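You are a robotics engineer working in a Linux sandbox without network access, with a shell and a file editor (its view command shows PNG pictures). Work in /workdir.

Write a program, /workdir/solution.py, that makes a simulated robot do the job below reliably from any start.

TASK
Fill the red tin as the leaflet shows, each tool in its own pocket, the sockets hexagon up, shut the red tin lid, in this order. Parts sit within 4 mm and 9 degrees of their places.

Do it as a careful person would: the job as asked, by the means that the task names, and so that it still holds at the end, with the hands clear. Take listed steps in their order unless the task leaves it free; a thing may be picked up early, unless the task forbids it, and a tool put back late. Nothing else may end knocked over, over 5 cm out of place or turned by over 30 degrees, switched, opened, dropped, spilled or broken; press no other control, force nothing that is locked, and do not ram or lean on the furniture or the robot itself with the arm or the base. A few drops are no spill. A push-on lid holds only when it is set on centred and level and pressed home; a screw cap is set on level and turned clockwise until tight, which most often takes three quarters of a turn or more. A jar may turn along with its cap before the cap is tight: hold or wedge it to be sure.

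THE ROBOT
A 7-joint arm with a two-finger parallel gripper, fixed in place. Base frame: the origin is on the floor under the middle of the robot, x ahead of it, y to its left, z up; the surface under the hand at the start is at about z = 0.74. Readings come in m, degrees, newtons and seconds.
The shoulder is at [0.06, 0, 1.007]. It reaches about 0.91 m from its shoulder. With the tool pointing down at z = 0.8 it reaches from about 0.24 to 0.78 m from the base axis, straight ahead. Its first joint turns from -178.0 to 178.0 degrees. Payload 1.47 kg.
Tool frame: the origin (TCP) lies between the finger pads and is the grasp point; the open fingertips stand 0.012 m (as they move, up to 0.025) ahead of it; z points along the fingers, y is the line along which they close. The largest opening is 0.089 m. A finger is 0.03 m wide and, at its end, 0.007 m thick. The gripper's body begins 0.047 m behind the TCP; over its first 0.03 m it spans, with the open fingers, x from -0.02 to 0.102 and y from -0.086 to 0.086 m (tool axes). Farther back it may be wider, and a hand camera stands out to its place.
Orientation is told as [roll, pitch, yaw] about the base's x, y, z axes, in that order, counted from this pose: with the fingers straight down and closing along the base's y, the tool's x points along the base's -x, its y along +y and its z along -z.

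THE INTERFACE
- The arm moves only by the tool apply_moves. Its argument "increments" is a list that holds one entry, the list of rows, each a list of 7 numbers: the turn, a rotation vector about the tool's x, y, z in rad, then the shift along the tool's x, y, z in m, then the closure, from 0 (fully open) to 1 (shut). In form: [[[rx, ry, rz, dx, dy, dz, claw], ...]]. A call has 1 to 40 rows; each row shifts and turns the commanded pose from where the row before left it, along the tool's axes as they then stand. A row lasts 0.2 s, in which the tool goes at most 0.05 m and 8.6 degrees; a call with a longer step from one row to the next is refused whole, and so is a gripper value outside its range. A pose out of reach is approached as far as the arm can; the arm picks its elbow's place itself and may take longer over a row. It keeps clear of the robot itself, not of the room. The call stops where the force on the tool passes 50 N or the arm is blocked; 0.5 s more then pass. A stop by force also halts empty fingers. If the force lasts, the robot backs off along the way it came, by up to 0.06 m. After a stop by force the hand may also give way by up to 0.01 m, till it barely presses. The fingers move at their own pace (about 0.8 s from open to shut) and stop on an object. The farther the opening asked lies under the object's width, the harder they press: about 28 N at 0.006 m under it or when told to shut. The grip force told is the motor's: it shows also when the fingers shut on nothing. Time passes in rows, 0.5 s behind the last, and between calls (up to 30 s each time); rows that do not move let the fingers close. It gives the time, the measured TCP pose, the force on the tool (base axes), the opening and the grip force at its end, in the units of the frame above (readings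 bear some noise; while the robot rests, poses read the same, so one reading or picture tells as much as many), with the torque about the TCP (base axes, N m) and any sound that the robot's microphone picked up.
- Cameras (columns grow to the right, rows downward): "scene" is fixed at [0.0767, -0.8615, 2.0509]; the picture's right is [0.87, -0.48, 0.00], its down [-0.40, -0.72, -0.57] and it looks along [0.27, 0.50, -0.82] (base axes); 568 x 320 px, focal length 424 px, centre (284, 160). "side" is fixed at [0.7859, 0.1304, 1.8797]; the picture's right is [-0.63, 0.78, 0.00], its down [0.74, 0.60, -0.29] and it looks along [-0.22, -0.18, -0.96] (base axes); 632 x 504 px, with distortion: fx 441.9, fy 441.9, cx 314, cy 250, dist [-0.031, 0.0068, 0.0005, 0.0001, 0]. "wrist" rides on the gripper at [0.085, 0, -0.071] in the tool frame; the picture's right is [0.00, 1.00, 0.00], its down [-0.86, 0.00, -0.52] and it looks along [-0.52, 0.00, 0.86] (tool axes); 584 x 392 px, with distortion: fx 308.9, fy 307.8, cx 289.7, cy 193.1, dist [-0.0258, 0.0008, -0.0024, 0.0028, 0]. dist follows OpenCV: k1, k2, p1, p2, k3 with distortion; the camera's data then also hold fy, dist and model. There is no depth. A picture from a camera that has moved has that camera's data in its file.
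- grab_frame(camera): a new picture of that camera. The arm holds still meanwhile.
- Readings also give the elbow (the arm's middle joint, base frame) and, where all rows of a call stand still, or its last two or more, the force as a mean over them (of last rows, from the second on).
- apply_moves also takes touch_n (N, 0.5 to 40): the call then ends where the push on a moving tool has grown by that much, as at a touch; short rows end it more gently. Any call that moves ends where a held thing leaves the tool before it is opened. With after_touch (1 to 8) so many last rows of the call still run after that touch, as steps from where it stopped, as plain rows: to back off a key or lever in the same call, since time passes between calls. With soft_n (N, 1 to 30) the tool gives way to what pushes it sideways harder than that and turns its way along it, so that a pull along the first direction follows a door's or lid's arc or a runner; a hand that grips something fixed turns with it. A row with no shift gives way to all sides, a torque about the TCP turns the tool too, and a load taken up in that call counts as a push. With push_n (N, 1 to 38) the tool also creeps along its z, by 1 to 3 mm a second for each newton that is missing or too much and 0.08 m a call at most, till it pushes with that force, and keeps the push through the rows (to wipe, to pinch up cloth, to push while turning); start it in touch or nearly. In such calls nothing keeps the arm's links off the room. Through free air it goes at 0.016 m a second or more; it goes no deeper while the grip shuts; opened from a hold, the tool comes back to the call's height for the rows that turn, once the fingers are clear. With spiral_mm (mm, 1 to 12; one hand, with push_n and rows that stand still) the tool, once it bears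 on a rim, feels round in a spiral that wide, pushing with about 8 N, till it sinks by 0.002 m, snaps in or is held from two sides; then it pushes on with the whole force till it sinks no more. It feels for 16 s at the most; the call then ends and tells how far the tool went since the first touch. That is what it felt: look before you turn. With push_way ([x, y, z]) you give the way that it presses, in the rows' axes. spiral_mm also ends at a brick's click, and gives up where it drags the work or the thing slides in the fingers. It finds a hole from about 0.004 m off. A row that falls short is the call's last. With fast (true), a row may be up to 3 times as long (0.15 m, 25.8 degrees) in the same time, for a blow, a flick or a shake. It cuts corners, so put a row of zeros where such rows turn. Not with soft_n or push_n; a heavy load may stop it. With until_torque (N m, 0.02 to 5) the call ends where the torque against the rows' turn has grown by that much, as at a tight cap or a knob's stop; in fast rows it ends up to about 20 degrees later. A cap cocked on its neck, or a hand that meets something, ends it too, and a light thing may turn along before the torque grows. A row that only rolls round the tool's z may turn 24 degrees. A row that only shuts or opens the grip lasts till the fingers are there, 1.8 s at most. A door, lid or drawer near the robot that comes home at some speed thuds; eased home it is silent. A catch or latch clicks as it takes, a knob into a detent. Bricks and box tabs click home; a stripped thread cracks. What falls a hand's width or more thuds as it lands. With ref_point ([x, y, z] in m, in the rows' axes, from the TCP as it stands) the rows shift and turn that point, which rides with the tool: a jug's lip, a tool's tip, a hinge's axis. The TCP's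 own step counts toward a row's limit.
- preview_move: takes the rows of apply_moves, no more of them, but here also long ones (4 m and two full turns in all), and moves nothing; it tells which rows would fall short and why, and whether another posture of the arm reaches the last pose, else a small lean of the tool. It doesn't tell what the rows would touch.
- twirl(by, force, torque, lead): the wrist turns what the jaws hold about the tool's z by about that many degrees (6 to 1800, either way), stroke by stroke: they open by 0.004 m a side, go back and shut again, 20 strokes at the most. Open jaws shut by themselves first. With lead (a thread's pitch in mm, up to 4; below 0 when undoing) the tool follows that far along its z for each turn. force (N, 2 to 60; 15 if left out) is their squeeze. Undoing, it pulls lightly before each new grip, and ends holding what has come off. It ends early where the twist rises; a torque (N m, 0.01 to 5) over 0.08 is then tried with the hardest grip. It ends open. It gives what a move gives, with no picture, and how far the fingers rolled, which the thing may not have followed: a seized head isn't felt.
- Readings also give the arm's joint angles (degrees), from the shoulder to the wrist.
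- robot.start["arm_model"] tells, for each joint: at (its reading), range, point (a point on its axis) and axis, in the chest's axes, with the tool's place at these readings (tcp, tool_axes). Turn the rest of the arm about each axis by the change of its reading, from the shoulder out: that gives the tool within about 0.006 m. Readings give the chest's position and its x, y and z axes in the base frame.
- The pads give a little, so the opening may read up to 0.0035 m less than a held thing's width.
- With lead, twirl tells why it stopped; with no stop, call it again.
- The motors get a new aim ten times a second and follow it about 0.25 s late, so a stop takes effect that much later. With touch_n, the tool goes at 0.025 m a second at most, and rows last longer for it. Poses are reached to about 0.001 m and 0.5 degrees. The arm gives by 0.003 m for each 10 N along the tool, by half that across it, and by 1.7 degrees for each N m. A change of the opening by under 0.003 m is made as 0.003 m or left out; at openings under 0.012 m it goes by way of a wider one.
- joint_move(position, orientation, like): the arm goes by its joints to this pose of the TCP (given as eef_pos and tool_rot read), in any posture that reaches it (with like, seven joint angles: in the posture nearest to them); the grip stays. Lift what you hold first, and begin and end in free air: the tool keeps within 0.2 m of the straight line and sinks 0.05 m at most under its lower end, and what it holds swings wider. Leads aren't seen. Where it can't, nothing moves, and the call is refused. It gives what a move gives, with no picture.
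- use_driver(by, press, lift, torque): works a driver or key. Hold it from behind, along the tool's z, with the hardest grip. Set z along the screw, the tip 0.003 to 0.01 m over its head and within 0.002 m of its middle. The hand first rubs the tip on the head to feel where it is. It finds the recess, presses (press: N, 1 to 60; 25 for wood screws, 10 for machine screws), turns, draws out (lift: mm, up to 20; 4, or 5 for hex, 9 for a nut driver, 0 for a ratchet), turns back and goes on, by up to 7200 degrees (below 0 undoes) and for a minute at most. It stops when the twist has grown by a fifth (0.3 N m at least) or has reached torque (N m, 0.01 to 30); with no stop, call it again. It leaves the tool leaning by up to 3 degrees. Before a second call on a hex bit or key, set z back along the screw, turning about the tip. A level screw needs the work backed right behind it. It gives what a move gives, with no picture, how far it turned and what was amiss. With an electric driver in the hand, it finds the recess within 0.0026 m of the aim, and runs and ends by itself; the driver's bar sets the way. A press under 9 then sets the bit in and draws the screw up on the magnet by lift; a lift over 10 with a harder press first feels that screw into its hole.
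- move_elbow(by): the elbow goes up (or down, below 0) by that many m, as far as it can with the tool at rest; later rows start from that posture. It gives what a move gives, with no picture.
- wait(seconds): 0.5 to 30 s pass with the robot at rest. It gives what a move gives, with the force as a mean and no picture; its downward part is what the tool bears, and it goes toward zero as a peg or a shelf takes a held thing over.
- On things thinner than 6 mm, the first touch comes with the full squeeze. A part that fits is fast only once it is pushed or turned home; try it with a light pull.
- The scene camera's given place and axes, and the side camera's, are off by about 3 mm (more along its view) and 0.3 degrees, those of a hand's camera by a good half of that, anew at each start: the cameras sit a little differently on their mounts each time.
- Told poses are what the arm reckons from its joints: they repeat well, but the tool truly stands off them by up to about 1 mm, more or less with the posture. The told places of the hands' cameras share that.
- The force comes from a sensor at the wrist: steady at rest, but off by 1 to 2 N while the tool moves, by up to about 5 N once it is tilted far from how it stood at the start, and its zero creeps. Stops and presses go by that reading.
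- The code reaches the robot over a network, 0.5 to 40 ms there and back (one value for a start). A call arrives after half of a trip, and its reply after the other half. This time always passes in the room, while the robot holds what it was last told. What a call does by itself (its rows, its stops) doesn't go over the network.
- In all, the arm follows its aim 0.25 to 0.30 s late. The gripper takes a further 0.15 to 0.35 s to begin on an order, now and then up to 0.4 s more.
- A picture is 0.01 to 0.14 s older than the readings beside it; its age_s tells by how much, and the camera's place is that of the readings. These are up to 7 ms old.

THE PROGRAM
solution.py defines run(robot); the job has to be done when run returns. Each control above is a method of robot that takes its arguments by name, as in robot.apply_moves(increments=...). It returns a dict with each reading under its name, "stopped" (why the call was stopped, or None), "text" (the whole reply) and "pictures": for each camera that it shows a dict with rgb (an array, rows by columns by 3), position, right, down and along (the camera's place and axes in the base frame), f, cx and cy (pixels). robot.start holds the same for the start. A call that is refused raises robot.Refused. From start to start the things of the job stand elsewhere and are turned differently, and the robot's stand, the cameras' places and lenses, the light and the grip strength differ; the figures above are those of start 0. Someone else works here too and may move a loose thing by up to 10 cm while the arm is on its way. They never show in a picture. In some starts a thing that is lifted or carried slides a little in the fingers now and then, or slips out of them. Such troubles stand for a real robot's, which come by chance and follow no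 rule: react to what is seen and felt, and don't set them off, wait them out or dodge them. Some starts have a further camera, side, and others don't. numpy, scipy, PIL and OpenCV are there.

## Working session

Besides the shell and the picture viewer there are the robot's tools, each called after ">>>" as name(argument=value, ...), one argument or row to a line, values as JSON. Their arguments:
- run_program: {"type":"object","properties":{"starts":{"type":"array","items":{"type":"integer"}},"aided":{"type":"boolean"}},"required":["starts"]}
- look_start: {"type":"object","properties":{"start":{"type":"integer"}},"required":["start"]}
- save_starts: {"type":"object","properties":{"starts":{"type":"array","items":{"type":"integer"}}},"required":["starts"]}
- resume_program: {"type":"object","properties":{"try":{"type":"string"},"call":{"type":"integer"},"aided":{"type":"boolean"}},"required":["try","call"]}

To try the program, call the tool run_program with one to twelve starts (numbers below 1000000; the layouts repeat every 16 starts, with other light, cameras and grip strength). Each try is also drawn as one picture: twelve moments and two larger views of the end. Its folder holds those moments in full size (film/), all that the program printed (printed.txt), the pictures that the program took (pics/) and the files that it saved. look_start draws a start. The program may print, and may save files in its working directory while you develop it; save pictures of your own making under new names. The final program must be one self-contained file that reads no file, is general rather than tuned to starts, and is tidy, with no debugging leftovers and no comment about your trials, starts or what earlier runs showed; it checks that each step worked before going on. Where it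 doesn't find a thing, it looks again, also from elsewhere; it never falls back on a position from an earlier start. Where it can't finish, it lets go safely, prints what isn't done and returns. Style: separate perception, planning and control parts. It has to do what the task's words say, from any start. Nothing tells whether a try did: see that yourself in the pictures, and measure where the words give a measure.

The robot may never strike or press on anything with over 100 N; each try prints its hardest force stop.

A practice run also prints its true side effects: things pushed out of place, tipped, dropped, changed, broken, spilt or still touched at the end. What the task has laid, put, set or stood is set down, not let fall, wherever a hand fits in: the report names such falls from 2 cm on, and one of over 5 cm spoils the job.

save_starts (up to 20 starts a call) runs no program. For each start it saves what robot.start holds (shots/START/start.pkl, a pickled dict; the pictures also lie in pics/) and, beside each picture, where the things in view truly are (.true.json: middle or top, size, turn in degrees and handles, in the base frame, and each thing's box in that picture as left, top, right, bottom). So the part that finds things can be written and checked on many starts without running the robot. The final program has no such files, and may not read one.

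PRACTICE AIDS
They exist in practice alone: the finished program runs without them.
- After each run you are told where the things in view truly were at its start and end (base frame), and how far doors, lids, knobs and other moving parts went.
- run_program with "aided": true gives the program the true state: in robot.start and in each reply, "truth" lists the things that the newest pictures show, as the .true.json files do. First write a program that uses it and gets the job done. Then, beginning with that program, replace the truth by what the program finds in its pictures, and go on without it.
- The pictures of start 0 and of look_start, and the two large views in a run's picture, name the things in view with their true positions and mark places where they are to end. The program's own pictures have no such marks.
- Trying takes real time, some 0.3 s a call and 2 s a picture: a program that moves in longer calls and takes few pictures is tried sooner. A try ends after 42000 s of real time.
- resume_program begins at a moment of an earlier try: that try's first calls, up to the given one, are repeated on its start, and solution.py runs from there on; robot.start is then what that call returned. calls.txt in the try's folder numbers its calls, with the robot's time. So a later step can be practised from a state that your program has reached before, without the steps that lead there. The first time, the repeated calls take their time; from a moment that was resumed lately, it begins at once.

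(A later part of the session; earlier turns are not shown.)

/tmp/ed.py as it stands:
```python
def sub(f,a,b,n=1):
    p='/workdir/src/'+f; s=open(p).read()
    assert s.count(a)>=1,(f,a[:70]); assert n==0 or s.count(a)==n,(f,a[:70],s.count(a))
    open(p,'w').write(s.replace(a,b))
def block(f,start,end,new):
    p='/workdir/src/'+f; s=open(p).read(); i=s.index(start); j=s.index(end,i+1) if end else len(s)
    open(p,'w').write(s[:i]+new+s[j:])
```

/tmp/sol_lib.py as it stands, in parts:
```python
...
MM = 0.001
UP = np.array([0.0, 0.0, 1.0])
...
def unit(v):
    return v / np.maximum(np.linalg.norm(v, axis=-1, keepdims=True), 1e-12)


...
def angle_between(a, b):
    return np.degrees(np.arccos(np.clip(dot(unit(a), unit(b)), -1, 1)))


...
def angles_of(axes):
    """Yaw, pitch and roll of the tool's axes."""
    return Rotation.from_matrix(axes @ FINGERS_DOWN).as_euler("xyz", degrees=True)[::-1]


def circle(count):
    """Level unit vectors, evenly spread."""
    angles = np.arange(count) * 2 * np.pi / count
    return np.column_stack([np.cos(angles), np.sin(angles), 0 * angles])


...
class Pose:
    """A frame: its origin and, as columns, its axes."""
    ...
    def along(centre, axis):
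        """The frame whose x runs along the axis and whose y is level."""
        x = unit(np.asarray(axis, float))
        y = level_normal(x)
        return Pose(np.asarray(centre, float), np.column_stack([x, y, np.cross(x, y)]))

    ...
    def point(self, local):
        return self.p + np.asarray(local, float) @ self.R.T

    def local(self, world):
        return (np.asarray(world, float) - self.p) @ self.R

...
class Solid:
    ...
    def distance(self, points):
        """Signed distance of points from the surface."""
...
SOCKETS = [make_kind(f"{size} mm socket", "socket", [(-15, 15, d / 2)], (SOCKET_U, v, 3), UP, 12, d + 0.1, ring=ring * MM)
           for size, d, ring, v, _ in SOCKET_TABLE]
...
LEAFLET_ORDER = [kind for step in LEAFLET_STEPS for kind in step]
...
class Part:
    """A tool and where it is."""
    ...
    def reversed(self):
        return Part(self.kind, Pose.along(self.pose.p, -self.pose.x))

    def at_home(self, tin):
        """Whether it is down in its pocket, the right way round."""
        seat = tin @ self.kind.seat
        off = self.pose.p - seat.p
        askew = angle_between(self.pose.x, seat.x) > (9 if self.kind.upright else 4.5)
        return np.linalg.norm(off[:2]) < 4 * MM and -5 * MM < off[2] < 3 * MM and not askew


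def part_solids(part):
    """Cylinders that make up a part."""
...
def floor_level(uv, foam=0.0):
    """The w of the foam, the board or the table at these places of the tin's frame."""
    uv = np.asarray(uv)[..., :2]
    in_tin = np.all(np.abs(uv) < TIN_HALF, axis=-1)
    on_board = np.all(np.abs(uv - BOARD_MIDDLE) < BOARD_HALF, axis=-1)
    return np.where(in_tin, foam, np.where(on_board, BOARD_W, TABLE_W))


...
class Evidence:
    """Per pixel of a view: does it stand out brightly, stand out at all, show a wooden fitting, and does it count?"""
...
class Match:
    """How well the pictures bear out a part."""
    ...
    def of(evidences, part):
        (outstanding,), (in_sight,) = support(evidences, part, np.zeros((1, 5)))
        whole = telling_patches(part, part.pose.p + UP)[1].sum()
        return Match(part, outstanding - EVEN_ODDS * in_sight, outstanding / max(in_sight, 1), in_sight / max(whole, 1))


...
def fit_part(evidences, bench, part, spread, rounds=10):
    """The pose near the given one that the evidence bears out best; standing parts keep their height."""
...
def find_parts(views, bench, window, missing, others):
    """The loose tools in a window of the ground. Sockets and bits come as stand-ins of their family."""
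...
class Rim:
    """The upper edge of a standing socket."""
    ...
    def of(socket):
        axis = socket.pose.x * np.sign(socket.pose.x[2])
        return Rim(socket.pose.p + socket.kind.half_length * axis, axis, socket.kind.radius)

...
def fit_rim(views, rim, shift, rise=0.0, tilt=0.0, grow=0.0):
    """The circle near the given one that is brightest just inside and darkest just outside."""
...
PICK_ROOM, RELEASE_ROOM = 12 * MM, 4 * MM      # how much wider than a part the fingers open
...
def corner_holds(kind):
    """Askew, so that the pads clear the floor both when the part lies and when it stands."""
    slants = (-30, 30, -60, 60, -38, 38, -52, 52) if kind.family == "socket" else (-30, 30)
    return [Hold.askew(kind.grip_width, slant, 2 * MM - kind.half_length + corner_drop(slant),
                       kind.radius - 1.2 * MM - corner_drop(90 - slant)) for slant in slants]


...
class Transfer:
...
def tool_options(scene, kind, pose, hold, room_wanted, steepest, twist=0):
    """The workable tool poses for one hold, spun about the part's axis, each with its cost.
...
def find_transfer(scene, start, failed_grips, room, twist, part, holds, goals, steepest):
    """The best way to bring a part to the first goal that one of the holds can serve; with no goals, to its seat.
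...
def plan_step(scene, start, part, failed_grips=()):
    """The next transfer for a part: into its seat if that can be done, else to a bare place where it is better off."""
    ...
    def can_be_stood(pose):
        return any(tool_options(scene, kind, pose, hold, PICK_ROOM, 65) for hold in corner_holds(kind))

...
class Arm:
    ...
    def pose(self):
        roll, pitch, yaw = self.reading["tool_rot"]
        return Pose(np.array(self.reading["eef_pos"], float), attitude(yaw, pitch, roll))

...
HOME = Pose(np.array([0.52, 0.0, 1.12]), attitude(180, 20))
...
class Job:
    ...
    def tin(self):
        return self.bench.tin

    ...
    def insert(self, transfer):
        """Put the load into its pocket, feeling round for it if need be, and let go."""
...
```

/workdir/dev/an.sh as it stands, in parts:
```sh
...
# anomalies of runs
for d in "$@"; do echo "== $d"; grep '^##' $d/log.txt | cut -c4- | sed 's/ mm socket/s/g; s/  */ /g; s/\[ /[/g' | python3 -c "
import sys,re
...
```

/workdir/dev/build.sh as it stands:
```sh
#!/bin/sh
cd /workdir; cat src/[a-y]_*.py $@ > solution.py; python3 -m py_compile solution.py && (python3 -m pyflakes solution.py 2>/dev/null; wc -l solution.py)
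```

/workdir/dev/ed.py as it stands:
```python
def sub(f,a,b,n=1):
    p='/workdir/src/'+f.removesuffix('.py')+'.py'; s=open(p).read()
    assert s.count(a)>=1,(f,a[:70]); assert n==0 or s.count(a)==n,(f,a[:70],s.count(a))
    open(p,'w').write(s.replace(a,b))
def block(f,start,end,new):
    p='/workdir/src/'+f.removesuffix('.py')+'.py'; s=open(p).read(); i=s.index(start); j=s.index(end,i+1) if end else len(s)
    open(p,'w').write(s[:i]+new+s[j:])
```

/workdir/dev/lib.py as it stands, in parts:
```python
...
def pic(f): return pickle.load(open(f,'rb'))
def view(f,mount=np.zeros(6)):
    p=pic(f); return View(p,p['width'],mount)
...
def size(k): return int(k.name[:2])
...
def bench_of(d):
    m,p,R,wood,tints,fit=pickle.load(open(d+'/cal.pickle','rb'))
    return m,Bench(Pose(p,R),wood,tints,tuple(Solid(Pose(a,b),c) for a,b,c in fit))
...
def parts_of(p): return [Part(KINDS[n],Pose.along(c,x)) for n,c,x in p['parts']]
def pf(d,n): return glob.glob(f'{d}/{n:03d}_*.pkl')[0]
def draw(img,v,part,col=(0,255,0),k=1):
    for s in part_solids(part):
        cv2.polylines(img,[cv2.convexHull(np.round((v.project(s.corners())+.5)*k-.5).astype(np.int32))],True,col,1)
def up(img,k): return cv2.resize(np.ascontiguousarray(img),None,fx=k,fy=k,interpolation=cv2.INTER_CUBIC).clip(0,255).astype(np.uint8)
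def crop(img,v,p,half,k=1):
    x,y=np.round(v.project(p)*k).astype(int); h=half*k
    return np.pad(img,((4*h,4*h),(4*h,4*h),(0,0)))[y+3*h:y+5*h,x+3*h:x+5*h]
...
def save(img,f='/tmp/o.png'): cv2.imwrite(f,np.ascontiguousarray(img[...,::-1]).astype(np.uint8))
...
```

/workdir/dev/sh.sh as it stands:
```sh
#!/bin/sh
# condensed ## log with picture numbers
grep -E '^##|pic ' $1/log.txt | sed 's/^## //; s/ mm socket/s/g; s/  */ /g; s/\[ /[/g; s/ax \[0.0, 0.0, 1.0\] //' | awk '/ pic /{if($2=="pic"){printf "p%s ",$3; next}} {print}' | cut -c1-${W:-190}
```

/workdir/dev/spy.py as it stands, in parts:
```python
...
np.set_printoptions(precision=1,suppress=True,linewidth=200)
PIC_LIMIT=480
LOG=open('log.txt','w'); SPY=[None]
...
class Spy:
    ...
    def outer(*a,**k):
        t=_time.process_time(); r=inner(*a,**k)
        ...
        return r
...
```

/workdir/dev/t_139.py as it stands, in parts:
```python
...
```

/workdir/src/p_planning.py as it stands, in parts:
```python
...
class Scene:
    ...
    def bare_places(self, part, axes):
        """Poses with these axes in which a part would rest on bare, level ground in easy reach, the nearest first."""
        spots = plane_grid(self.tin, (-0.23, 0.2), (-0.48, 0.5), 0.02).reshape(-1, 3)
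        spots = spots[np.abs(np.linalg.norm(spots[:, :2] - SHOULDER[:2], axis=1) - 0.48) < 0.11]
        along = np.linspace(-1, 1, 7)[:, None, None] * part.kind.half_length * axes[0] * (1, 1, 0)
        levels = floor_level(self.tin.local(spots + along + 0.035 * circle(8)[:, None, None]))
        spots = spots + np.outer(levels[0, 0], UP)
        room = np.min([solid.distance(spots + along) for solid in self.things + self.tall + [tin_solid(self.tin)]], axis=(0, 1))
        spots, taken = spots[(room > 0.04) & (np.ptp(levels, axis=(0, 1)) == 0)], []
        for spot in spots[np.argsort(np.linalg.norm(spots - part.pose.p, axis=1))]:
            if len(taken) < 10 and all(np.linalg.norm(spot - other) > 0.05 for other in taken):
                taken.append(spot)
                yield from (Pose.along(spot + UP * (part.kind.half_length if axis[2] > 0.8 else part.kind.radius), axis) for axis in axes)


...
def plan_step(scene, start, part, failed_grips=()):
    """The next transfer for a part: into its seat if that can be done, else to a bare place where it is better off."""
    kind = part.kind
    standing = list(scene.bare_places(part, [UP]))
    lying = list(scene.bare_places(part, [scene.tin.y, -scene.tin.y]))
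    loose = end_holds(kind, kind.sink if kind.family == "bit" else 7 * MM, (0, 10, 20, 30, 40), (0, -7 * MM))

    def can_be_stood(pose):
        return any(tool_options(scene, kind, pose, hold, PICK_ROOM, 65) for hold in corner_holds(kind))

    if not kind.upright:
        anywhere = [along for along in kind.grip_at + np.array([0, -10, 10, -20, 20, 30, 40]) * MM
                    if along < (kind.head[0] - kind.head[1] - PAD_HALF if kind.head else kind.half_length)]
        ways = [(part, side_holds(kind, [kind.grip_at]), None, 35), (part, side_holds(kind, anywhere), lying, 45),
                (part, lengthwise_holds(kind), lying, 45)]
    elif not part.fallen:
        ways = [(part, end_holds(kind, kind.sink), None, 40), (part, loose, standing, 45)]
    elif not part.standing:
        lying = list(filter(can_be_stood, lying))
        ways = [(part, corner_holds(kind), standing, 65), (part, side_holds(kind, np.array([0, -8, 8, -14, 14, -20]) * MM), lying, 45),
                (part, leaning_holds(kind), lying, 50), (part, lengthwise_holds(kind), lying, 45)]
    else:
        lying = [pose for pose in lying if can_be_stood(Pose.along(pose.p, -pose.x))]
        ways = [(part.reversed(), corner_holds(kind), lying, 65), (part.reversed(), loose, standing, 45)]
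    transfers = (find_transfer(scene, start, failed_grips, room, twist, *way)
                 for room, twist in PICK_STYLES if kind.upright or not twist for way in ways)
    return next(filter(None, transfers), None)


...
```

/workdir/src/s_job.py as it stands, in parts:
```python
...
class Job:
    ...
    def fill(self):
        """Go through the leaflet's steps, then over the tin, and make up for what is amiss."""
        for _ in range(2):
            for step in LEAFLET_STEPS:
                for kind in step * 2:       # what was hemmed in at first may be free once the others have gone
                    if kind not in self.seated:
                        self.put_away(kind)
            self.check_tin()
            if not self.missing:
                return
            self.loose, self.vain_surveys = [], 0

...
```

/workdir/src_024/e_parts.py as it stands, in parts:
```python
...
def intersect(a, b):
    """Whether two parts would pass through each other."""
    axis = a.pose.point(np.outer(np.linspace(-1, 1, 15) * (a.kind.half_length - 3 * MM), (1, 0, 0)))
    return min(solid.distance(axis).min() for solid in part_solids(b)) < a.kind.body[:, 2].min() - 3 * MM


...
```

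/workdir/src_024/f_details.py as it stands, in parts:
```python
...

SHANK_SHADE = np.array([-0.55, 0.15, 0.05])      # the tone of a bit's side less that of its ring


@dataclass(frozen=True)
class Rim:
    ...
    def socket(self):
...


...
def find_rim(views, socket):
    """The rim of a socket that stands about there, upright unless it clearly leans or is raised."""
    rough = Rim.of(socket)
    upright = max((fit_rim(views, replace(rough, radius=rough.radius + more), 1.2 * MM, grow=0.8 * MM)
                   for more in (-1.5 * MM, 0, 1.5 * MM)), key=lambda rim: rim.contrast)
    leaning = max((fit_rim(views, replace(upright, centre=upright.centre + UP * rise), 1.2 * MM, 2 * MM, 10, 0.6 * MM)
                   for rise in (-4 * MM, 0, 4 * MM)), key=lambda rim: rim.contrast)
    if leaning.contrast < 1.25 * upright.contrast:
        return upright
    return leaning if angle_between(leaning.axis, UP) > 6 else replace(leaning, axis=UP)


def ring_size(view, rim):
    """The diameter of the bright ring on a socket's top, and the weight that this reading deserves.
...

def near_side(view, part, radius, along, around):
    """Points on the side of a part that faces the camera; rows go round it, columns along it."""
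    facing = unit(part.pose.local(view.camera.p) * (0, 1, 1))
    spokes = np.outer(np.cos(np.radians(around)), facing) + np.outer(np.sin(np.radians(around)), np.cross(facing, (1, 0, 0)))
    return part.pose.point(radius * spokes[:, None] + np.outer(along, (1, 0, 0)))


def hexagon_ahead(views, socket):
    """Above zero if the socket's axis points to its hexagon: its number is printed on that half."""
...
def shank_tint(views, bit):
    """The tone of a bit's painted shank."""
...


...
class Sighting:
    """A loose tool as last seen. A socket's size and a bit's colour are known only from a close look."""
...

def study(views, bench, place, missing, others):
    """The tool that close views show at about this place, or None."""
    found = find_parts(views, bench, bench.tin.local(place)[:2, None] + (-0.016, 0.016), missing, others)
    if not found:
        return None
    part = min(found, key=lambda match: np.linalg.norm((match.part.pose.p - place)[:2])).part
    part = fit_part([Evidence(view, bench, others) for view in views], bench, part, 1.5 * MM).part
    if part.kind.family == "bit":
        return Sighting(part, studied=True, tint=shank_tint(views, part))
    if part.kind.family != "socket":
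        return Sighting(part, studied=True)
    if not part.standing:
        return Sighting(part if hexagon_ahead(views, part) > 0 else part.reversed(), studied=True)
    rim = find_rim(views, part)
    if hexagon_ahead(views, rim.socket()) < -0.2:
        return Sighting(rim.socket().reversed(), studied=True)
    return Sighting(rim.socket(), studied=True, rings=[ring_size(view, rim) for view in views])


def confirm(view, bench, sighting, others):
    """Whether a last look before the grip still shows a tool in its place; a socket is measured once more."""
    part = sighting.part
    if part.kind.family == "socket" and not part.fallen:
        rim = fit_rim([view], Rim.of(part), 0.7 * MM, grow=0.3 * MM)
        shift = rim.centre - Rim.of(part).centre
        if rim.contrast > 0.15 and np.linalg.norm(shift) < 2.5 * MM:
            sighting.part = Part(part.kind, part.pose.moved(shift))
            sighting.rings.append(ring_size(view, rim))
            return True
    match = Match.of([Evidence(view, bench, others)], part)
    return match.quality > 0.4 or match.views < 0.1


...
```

View /tmp/o.png

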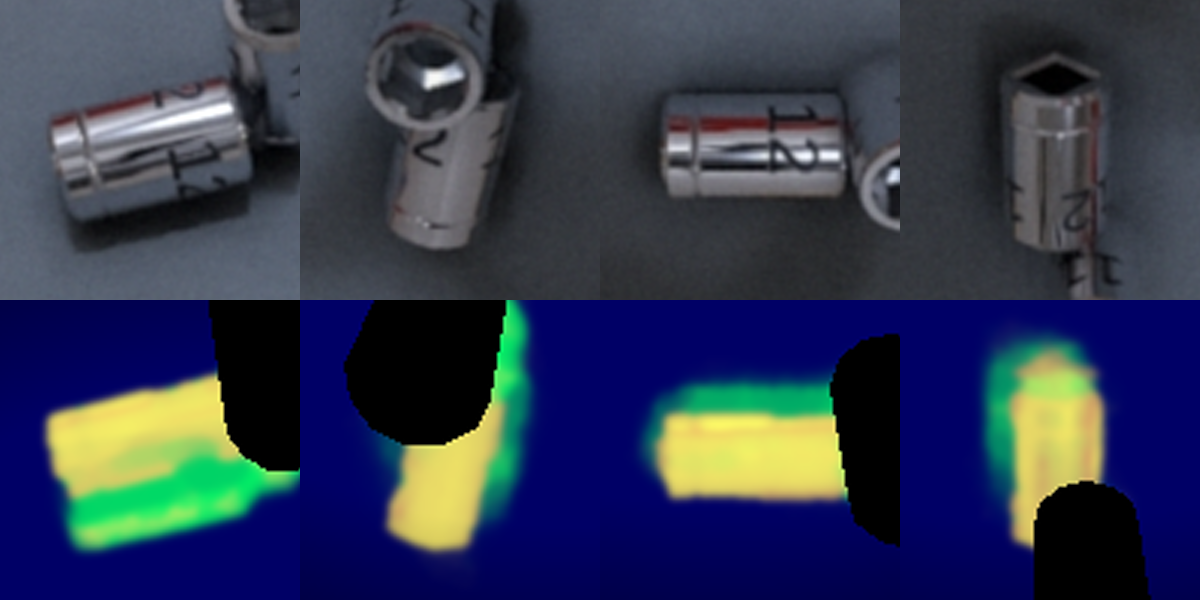

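```bash
cd /workdir && python3 - <<'E'
import sys; sys.path.insert(0,'dev')
from ed import *
sub('e_parts','''    axis = a.pose.point(np.outer(np.linspace(-1, 1, 15) * (a.kind.half_length - 3 * MM), (1, 0, 0)))
    return min(solid.distance(axis).min() for solid in part_solids(b)) < a.kind.body[:, 2].min() - 3 * MM
''','''    radius = a.kind.body[:, 2].min()
    axis = a.pose.point(np.outer(np.linspace(-1, 1, 15) * (a.kind.half_length - radius), (1, 0, 0)))
    return min(solid.distance(axis).min() for solid in part_solids(b)) < radius - 3 * MM
''')
sub('p_planning','''        return any(tool_options(scene, kind, pose, hold, PICK_ROOM, 65) for hold in corner_holds(kind))
''','''        return find_transfer(scene, start, (), PICK_ROOM, 0, Part(kind, pose), corner_holds(kind), standing, 65) is not None
''')
sub('p_planning','''        lying = list(filter(can_be_stood, lying))
''','''        lying = list(islice(filter(can_be_stood, lying), 6))
''')
sub('p_planning','''        lying = [pose for pose in lying if can_be_stood(Pose.along(pose.p, -pose.x))]
''','''        lying = list(islice((pose for pose in lying if can_be_stood(Pose.along(pose.p, -pose.x))), 6))
''')
sub('p_planning','''        """Poses with these axes in which a part would rest on bare, level ground in easy reach, the nearest first."""''','''        """Poses with these axes in which a part would rest elsewhere on bare, level ground in easy reach, the nearest first."""''')
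sub('p_planning','''        spots, taken = spots[(room > 0.04) & (np.ptp(levels, axis=(0, 1)) == 0)], []
''','''        spots, taken = spots[(room > 0.04) & (np.ptp(levels, axis=(0, 1)) == 0)], [part.pose.p]
''')
sub('p_planning','len(taken) < 10 and','len(taken) <= 10 and')
E
cat >> dev/t_139.py <<'E'
t0=time.time(); t=plan_step(sc,HOME,me); print(angles_of(t.pick.R),angles_of(t.place.R),b.tin.local(t.goal.p),t.goal.x,time.time()-t0)
t=plan_step(sc,HOME,Part(k,t.goal)); print(angles_of(t.pick.R),angles_of(t.place.R),b.tin.local(t.goal.p),t.goal.x,time.time()-t0)
E
python3 dev/t_139.py | tail -2; cat dev/t_plan4.py | head -30
```

```text
[-90.03   1.02  -0.  ] [-90.14   0.     0.  ] [-0.11  0.46 -0.02] [-0. -1. -0.] 1.2817411422729492
[-90.14  52.     0.  ] [-30.14 -38.     0.  ] [-0.07  0.42 -0.01] [0. 0. 1.] 1.8950109481811523
# lying bits / sockets round the rack
from lib import *
import collections
rng=np.random.default_rng(int(sys.argv[1])); m,b0=bench_of('runs/019_start85'); cnt=collections.Counter(); T=[]
fam=sys.argv[3] if len(sys.argv)>3 else 'bit'
if len(sys.argv)>4:
  for f in b0.fittings: print(b0.tin.local(f.frame.p)*1e3,f.half*1e3)
it=0; b0=replace(b0,fittings=[Solid(f.frame.moved(-UP*.0005),f.half-(0,0,.0005)) if is_rack(f) else f for f in b0.fittings])
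while it<int(sys.argv[2]):
    tin=Pose(np.array([rng.choice([.555,.605]),-.232+.05*rng.integers(5),.7693]),np.eye(3))
    if tin.p[0]>.6 and tin.p[1]>-.05: continue
    fit=[Solid(tin@b0.tin.inverse()@f.frame,f.half) for f in b0.fittings]; b=Bench(tin,None,None,fit)
    if fam=='bit': k=BITS[0]; u,v=rng.normal(135,22),185+30*rng.integers(6)+rng.normal(0,20); others=[Part(j,tin@j.seat) for j in SOCKETS]
    else: k=SOCKETS[rng.integers(9)]; u,v=rng.uniform(60,210),rng.uniform(160,360); others=[Part(j,Pose.along(tin.point((.137,.185+.03*i,0)),UP)) for i,j in enumerate(BITS)]
    a=rng.uniform(0,6.28); ax=np.array([np.cos(a),np.sin(a),0])
    c=tin.point((u*MM,v*MM,0)); c[2]=b.floor(c)+k.radius
    q=Part(k,Pose.along(c,ax)); B=load_balls(q); B[:,3]-=.0003
    if Scene.gap(fit+[tin_solid(tin),lid_solid(tin,130),leaflet_solid(tin)]+[s for o in others for s in part_solids(o)],[Pose(np.zeros(3),np.eye(3))],B)<0: continue
    it+=1
    sc=Scene(tin,others,fit); t0=time.time(); t=plan_step(sc,HOME,q); T.append(time.time()-t0)
    if t is None:
        t0=time.time(); t=plan_drag(sc,HOME,q)
        if t: print('   drag',round(u),round(v),'ang',round(np.degrees(a))%180,angles_of(t[0].R).round(),t[1]*1e3,round(time.time()-t0,1),flush=True)
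    cnt['FAIL' if t is None else type(t).__name__]+=1
    if t is None: print(k.name[:2],round(u),round(v),'ang',round(np.degrees(a))%180,'z',round((c[2]-.752)*1e3),tin.p[:2],flush=True)
print(cnt,np.percentile(T,[50,90,100]))
```

```bash
cd /workdir && W=150 dev/sh.sh runs/027_start140 | sed 's/\(p[0-9]* \)\(p[0-9]* \)*\(p[0-9]* \)/\1..\3/' | grep  '22s\|19s\|SETBACK\|reloc\|lower' | uniq -w 14 | head -42
```

```text
p24 ..p26 study 3 views 19s [-116.1 222.9 -10.3] ax [-0.42, 0.01, 0.91] 24.0/0.1 21.4/0.4 23.8/0.2 
p42 ..p44 study 3 views 22s [184.2 359.3 -2.3] 26.8/0.3 27.2/0.1 27.6/0.3 
plan_step SEAT 22s pick [-135. 6. 0.] place [-150. 6. 0.] w 29.8 o 41.8 goal [57.9 119.7 3. ] 
p48 confirm 22s [184.7 359.4 -2.3] 28.1/0.8 
SETBACK 22mmsocke the arm fell short of its way (stopped in row 7: the held thing left the tool; the commanded pose is now the measured one) call 123 
p63 ..p65 study 3 views 22s [209.9 208.1 -2.3] 30.5/1.1 29.1/1.4 28.3/1.1 
p69 ..p71 study 3 views 19s [-120. 223.3 -14.3] 26.6/1.1 24.4/1.4 25.6/1.0 
plan_step SEAT 22s pick [150. 12. 0.] place [180. 12. 0.] w 29.8 o 41.8 goal [57.9 119.7 3. ] 
p90 confirm 22s [209.9 208.1 -2.3] 28.3/1.1 
p91 relocate_tin [-0.2 0.1 0.1] 
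lower short 11.6 
lower short 12.0 
lower short 11.7 
SETBACK 22mmsocke the tool does not go into its pocket call 281 pic 91 ['insert', 'carry_out', 'put_away', '_put2']
lower short -0.2 
p92 ..p93 in_its_seat NOTSEATED checkseat 22s [57.9 119.7 3. ] 
p94 ..p96 study 3 views 22s [-10.3 200.2 -2.8] ax [0.02, 1.0, -0.0] 
plan_step VIA 22s pick [89. 0. 0.] place [90. 0. 0.] w 29.7 o 41.7 goal [-50. 220. -2.4] 
p97 confirm 22s [-10.3 200.2 -2.8] ax [0.02, 1.0, -0.0] 
lower short 0.3 
p98 ..p101 study 4 views 22s [-51.8 220.4 -2.7] ax [0.01, 1.0, 0.0] 
plan_step VIA 22s pick [-91. -38. 0.] place [-90. 52. 0.] w 29.8 o 41.8 goal [-50. 220. -2.3] 
p102 confirm 22s [-51.8 220.4 -2.7] ax [0.01, 1.0, 0.0] 
lower short 0.4 
p103 ..p105 study 3 views 22s [-50.8 218.6 -2.3] 27.0/0.4 27.4/0.1 27.2/0.3 
plan_step SEAT 22s pick [90. 0. 0.] place [90. 0. 0.] w 29.8 o 41.8 goal [57.9 119.7 3. ] 
p106 confirm REFUTED 22s [-50.8 218.6 -2.3] 27.2/0.3 
SETBACK 22mmsocke the tool is no longer where it was seen call 350 pic 106 ['pick_up', 'carry_out', 'put_away', '_put2']
p124 ..p126 study 3 views 22s [-29.5 301.8 -2.3] 26.8/0.5 26.6/0.3 27.4/0.1 
plan_step SEAT 22s pick [-90. 0. 0.] place [-90. 0. 0.] w 29.8 o 41.8 goal [57.9 119.7 3. ] 
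p127 confirm 22s [-29.1 301.7 -2.3] 27.9/0.1 
p128 relocate_tin [0. 0. 0.] 
lower short 3.2 
p129 ..p130 in_its_seat checkseat 22s [57.9 119.7 3. ] 
plan_step SEAT 19s pick [180. 0. 0.] place [-90. 0. 0.] w 26.2 o 38.2 goal [57.9 81.9 3. ] 
p134 confirm 19s [-120. 223.3 -14.3] 25.6/1.0 
p135 relocate_tin [-0.1 -0. -0.1] 
lower short 11.3 
lower short 10.8 
lower short 11.0 
lower short 10.6 
SETBACK 19mmsocke the tool does not go into its pocket call 487 pic 135 ['insert', 'carry_out', 'put_away', '_put2']
```

```bash
cd /workdir && cat > dev/t_140.py <<'E'
from lib import *
d='runs/027_start140'; m,b=bench_of(d)
rows=[]
for ns,c in (((63,64,65,90),(209.9,208.1,0)),((69,70,71,134),(-120,223.3,-10))):
    V=[view(pf(d,n),m) for n in ns]; place=b.tin.point(np.array(c)*MM)
    rows.append(np.hstack([crop(up(v.picture['rgb'],3),v,place,50,3) for v in V]))
    if c[0]>0: k=SOCKETS[0]; q=Part(k,Pose.along(b.tin.point(np.array((209.9,208.1,-2.3))*MM),UP))
    else: q=Part(SOCKETS[1],Pose.along(b.tin.point(np.array((-120,223.3,-14.3))*MM),UP))
    views=V[:3]; rough=Rim.of(q)
    upright = max((fit_rim(views, replace(rough, radius=rough.radius + more), 1.2 * MM, grow=0.8 * MM) for more in (-1.5 * MM, 0, 1.5 * MM)), key=lambda rim: rim.contrast)
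    L=[fit_rim(views, replace(upright, centre=upright.centre + UP * rise), 1.2 * MM, 2 * MM, 10, 0.6 * MM) for rise in (-4 * MM, 0, 4 * MM)]
    for r in [upright]+L: print(b.tin.local(r.centre)*1e3,r.axis,'%.1f %.3f'%(r.radius*1e3,r.contrast))
V=[view(pf(d,n),m) for n in (91,135)]
rows.append(np.hstack([up(v.picture['rgb'],2)[330:630,280:880] for v in V]))
save(np.vstack(rows))
E
python3 dev/t_140.py
```

```text
[209.9  208.09  12.7 ] [0. 0. 1.] 15.4 0.126
[211.41 207.21   9.05] [-0.09  0.12  0.99] 15.0 0.148
[211.35 207.26   9.43] [-0.08  0.09  0.99] 15.0 0.146
[210.78 207.69  10.35] [-0.07  0.06  1.  ] 15.2 0.142
[-120.07  223.29    0.7 ] [0. 0. 1.] 13.7 0.172
[-120.56  223.05    2.81] [-0.18  0.05  0.98] 13.5 0.206
[-120.48  223.02    2.76] [-0.18  0.05  0.98] 13.6 0.201
[-121.08  223.04    2.92] [-0.25  0.05  0.97] 13.4 0.201
```

View /tmp/o.png

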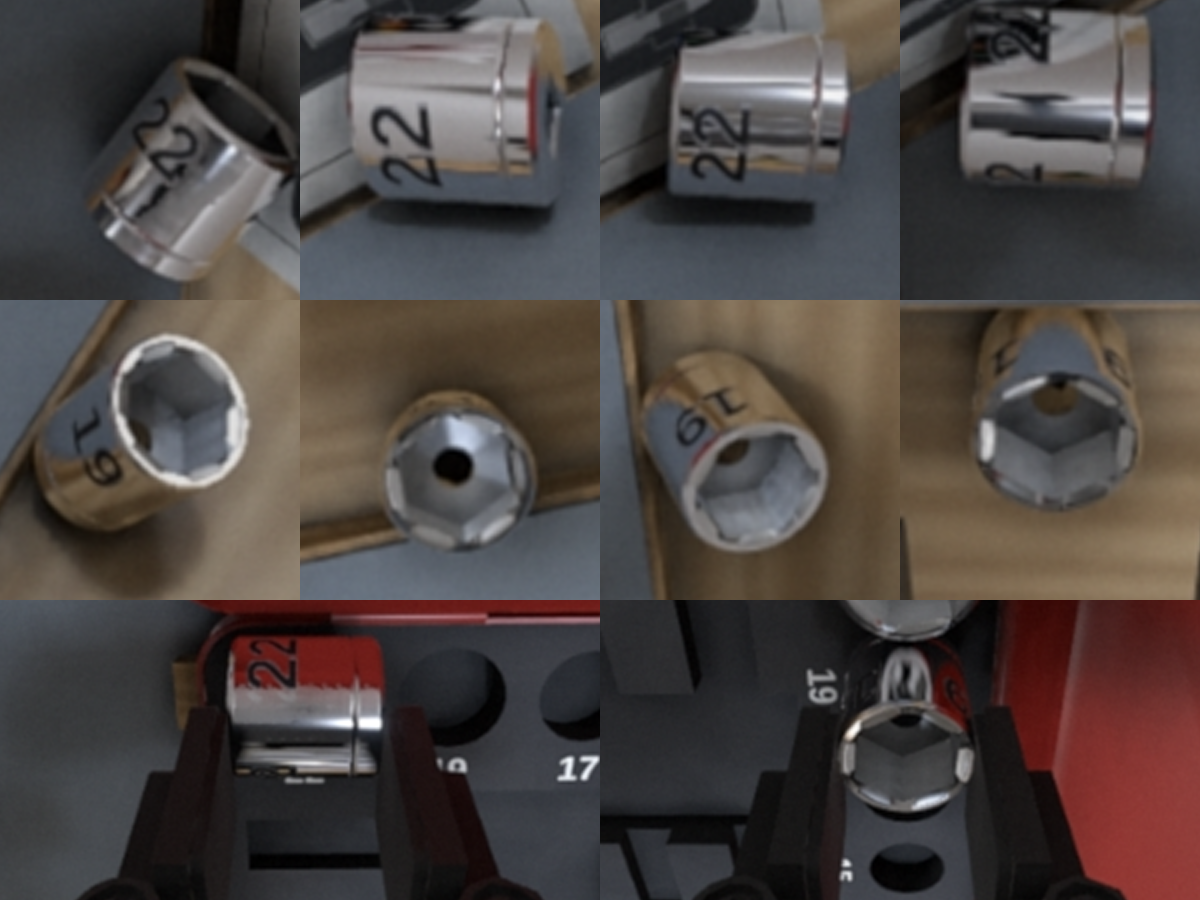

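```bash
cd /workdir && cat > dev/t_rim.py <<'E'
from lib import *
import re
out=[]
for d in sorted(glob.glob('runs/024_*')+glob.glob('runs/027_*')):
    m,b=bench_of(d); pics=[]; cnt=0
    for l in open(d+'/log.txt'):
        w=l.split()
        if len(w)>2 and w[1]=='pic': pics.append(int(w[2]))
        g=re.match(r'## study (\d) views (\d\d) mm socket \[(.*?)\] ax \[(.*?)\] \d',l)
        if g:
            cnt+=1
            if cnt>16: continue
            V=[view(pf(d,n),m) for n in pics[-int(g[1]):]]; k=next(k for k in SOCKETS if size(k)==int(g[2])); c=np.array(g[3].split(),float)*MM; ax=unit(np.array(eval(g[4])))
            rough=Rim.of(Part(k,Pose.along(b.tin.point(c),ax))); top=b.tin.local(rough.centre); rough=replace(rough,axis=UP,centre=b.tin.point((*top[:2],floor_level(c)+.03)))
            t0=time.time()
            up_=max((fit_rim(V, replace(rough, radius=rough.radius + more), 1.2 * MM, grow=0.8 * MM) for more in (-1.5 * MM, 0, 1.5 * MM)), key=lambda rim: rim.contrast)
            L=max((fit_rim(V, replace(up_, centre=up_.centre + UP * rise), 1.2 * MM, 2 * MM, 10, 0.6 * MM) for rise in (-4 * MM, 0, 4 * MM)), key=lambda rim: rim.contrast)
            L2=fit_rim(V,L,1*MM,1.5*MM,8,.5*MM); L3=fit_rim(V,L2,1*MM,1.5*MM,8,.5*MM)
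            out.append((up_.contrast,d[-3:],pics[-1],g[2],L.contrast/up_.contrast,angle_between(L.axis,UP),L2.contrast/up_.contrast,angle_between(L2.axis,UP),L3.contrast/up_.contrast,angle_between(L3.axis,UP),(L3.centre[2]-up_.centre[2])*1e3))
out.sort(); print(len(out),np.percentile([o[0] for o in out],[5,25,50,75,95]))
for o in out[:8]+[None]+sorted(out,key=lambda o:-o[8])[:12]: print(o and ' '.join('%.2f'%x if isinstance(x,float) else str(x) for x in o))
E
time python3 dev/t_rim.py
```

```text
178 [0.19 0.29 0.33 0.37 0.43]
0.13 140 65 22 1.17 8.70 1.30 22.82 1.42 38.22 -3.15
0.16 139 29 19 1.03 4.96 1.02 6.60 1.03 3.78 0.13
0.16 140 26 19 1.71 24.95 1.77 24.65 1.77 24.68 2.72
0.17 136 29 17 1.05 3.47 1.05 3.45 1.04 2.85 -0.25
0.17 140 71 19 1.19 10.87 1.19 16.25 1.52 24.85 2.73
0.18 139 52 13 1.36 2.03 1.36 2.07 1.35 2.28 -1.00
0.18 134 190 10 1.20 3.64 1.20 3.99 1.21 4.05 -0.89
0.19 139 41 12 1.40 3.00 1.39 3.18 1.39 3.10 -1.51
None
0.16 140 26 19 1.71 24.95 1.77 24.65 1.77 24.68 2.72
0.17 140 71 19 1.19 10.87 1.19 16.25 1.52 24.85 2.73
0.13 140 65 22 1.17 8.70 1.30 22.82 1.42 38.22 -3.15
0.23 139 44 14 1.41 0.62 1.40 0.79 1.40 0.69 -1.38
0.19 139 41 12 1.40 3.00 1.39 3.18 1.39 3.10 -1.51
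0.20 139 96 12 1.37 2.52 1.36 2.32 1.36 2.45 -1.29
0.18 139 52 13 1.36 2.03 1.36 2.07 1.35 2.28 -1.00
0.20 139 144 12 1.36 2.81 1.36 2.92 1.35 2.91 -1.36
0.19 139 141 10 1.32 6.04 1.31 6.02 1.31 5.65 -0.89
0.22 139 32 10 1.32 2.44 1.30 2.03 1.30 1.98 -1.25
0.26 135 29 11 1.30 0.88 1.28 0.94 1.28 1.04 0.95
0.23 139 93 10 1.26 3.85 1.25 4.32 1.25 4.91 -0.81
real	0m29.377s
user	0m28.988s
sys	0m0.587s
```

```bash
cd /workdir && python3 - <<'E'
import sys; sys.path.insert(0,'dev')
from ed import *
sub('f_details','''    if leaning.contrast < 1.25 * upright.contrast:
        return upright
''','''    for _ in range(2):
        leaning = fit_rim(views, leaning, 1 * MM, 1.5 * MM, 8, 0.5 * MM)
    if leaning.contrast < 1.25 * upright.contrast or angle_between(leaning.axis, UP) > 32:
        return upright
''')
block('f_details','def study(','def confirm(','''def study(views, bench, place, missing, others):
    """The tool that close views show at about this place, or None."""
    found = find_parts(views, bench, bench.tin.local(place)[:2, None] + (-0.016, 0.016), missing, others)
    if not found:
        return None
    evidences = [Evidence(view, bench, others) for view in views]
    part = min(found, key=lambda match: np.linalg.norm((match.part.pose.p - place)[:2])).part
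    part = fit_part(evidences, bench, part, 1.5 * MM).part
    if part.kind.family == "bit":
        return Sighting(part, studied=True, tint=shank_tint(views, part))
    if part.kind.family != "socket":
        return Sighting(part, studied=True)
    if part.standing:
        rim = find_rim(views, part)
        if rim.contrast > CLEAR_RIM and hexagon_ahead(views, rim.socket()) < -0.2:
            return Sighting(rim.socket().reversed(), studied=True)
        laid = None if rim.contrast > CLEAR_RIM else fit_lying(evidences, bench, part)
        if laid is None:
            return Sighting(rim.socket(), studied=True, rings=[ring_size(view, rim) for view in views])
        part = laid
    return Sighting(part if hexagon_ahead(views, part) > 0 else part.reversed(), studied=True)


''')
sub('f_details','''def near_side(''','''def fit_lying(evidences, bench, socket):
    """A socket on its side that fits the evidence about as well as this standing one, or None."""
    middle = socket.pose.p + UP * (socket.kind.radius - socket.kind.half_length)
    best = max((fit_part(evidences, bench, Part(socket.kind, Pose.along(middle, axis)), 2.5 * MM) for axis in circle(12)[:6]),
               key=lambda match: match.score)
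    return best.part if best.quality > Match.of(evidences, socket).quality - 0.1 else None


def near_side(''')
sub('f_details','''less that of its ring
''','''less that of its ring
CLEAR_RIM = 0.15                                 # the least contrast of a standing socket's upper edge
''')
s=open('src/f_details.py').read(); print(s.count('contrast > 0.15')); open('src/f_details.py','w').write(s.replace('contrast > 0.15','contrast > CLEAR_RIM'))
E
cat > dev/t_st.py <<'E'
# re-run a study: run first_pic count u v
from lib import *
for a in sys.argv[1:]:
    r,n,c,u,v=a.split(','); d=glob.glob(f'runs/{r}')[0]; m,b=bench_of(d); V=[view(pf(d,int(n)+i),m) for i in range(int(c))]; parts=parts_of(pic(pf(d,int(n))))
    place=b.tin.point((float(u)*MM,float(v)*MM,0)); me=min(parts,key=lambda q:np.linalg.norm((q.pose.p-place)[:2])); others=[q for q in parts if q is not me]
    missing=[k for k in LEAFLET_ORDER if not any(q.kind is k and q.at_home(b.tin) for q in parts)]
    s=study(V,b,me.pose.p,missing,others); print(a,s and (s.part.kind.name,b.tin.local(s.part.pose.p)*1e3,s.part.pose.x,[round(x*1e3,1) for x,_ in s.rings]))
    if s and not s.part.standing:
        ims=[]
        for v_ in V:
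            im=up(v_.picture['rgb'],3); draw(im,v_,s.part,k=3); ims.append(crop(im,v_,place,50,3))
        save(np.hstack(ims))
E
python3 dev/t_st.py 027*138,141,4,32,234 027*140,69,3,-120,223 027*140,63,3,210,208; grep -h 'calibrate\|feel_foam' runs/027_start139/log.txt runs/027_start140/log.txt;  grep -h 'feel_foam' runs/02[47]*/log.txt | cut -c14-20 | tr '\n' ' '; grep -h -B3 'feel_foam' runs/027_start139/log.txt | cut -c1-220
```

```text
2
027*138,141,4,32,234 ('11 mm socket', array([ 32.35, 232.93,  -8.17]), array([-0.85, -0.52,  0.05]), [])
027*140,69,3,-120,223 ('19 mm socket', array([-115.96,  222.77,   -9.97]), array([-0.43,  0.01,  0.9 ]), [np.float64(24.0), np.float64(21.6), np.float64(23.8)])
027*140,63,3,210,208 ('22 mm socket', array([216.76, 203.94,  -2.13]), array([0.52, 0.85, 0.04]), [])
## calibrate mount [ 0.1 -1.4  0.8 -8.  -0.8  1.4] tin [ 605.7 -132.9  769.5] misfit 0.13 
## feel_foam 0.7708306184391236 
## calibrate mount [ 0.1 -0.6 -0.5 -7.3 -1.1  1. ] tin [ 605.6 -132.9  770.8] misfit 0.19 
## calibrate mount [-1.2  2.6  0.3  1.2  0.5  3. ] tin [554.6 -82.1 769.2] misfit 0.08 
## feel_foam 0.7687306184391236 
## calibrate mount [-1.2  2.3  0.7  1.   0.5  3.1] tin [554.6 -82.1 768.7] misfit 0.09 
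0.76963 0.76803 0.76833 0.76913 0.76893 0.76893 0.76893 0.76893 0.76913 0.76873 0.76923 0.77083 0.76873 0.76913 0.76893 0.76923 17 apply 4  t 29.0 [0.6057, -0.1777, 0.8037] [0.1, 0.0, -90.2] F [0.4, 0.0, 0.2] w 0.0 23.0 [-22, 31, 5, 102, -3, 46, -106]  
18 apply 8 {'touch_n': 3.0} t 30.8 [0.6057, -0.1779, 0.7952] [0.0, 0.0, -90.2] F [-0.3, 0.2, 2.3] w 0.0 22.6 [-22, 32, 5, 103, -4, 45, -106] stopped in row 7: the force on the tool changed by as much as was aske {'stoppe
19 apply 6  t 32.6 [0.6057, -0.178, 0.8349] [0.1, 0.0, -90.2] F [0.1, 0.0, 0.0] w 0.0 22.9 [-23, 28, 5, 102, -3, 50, -106]  
## feel_foam 0.7708306184391236 
```

View /tmp/o.png

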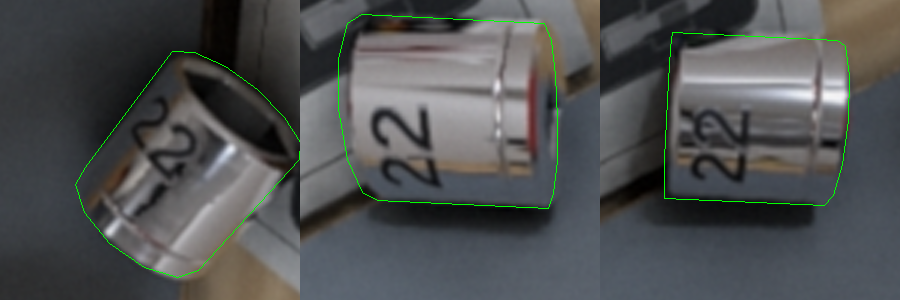

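```bash
cd /workdir && sed -i 's/^PIC_LIMIT=480/PIC_LIMIT=600/' dev/spy.py && dev/build.sh dev/spy.py
```

```text
2125 solution.py
```

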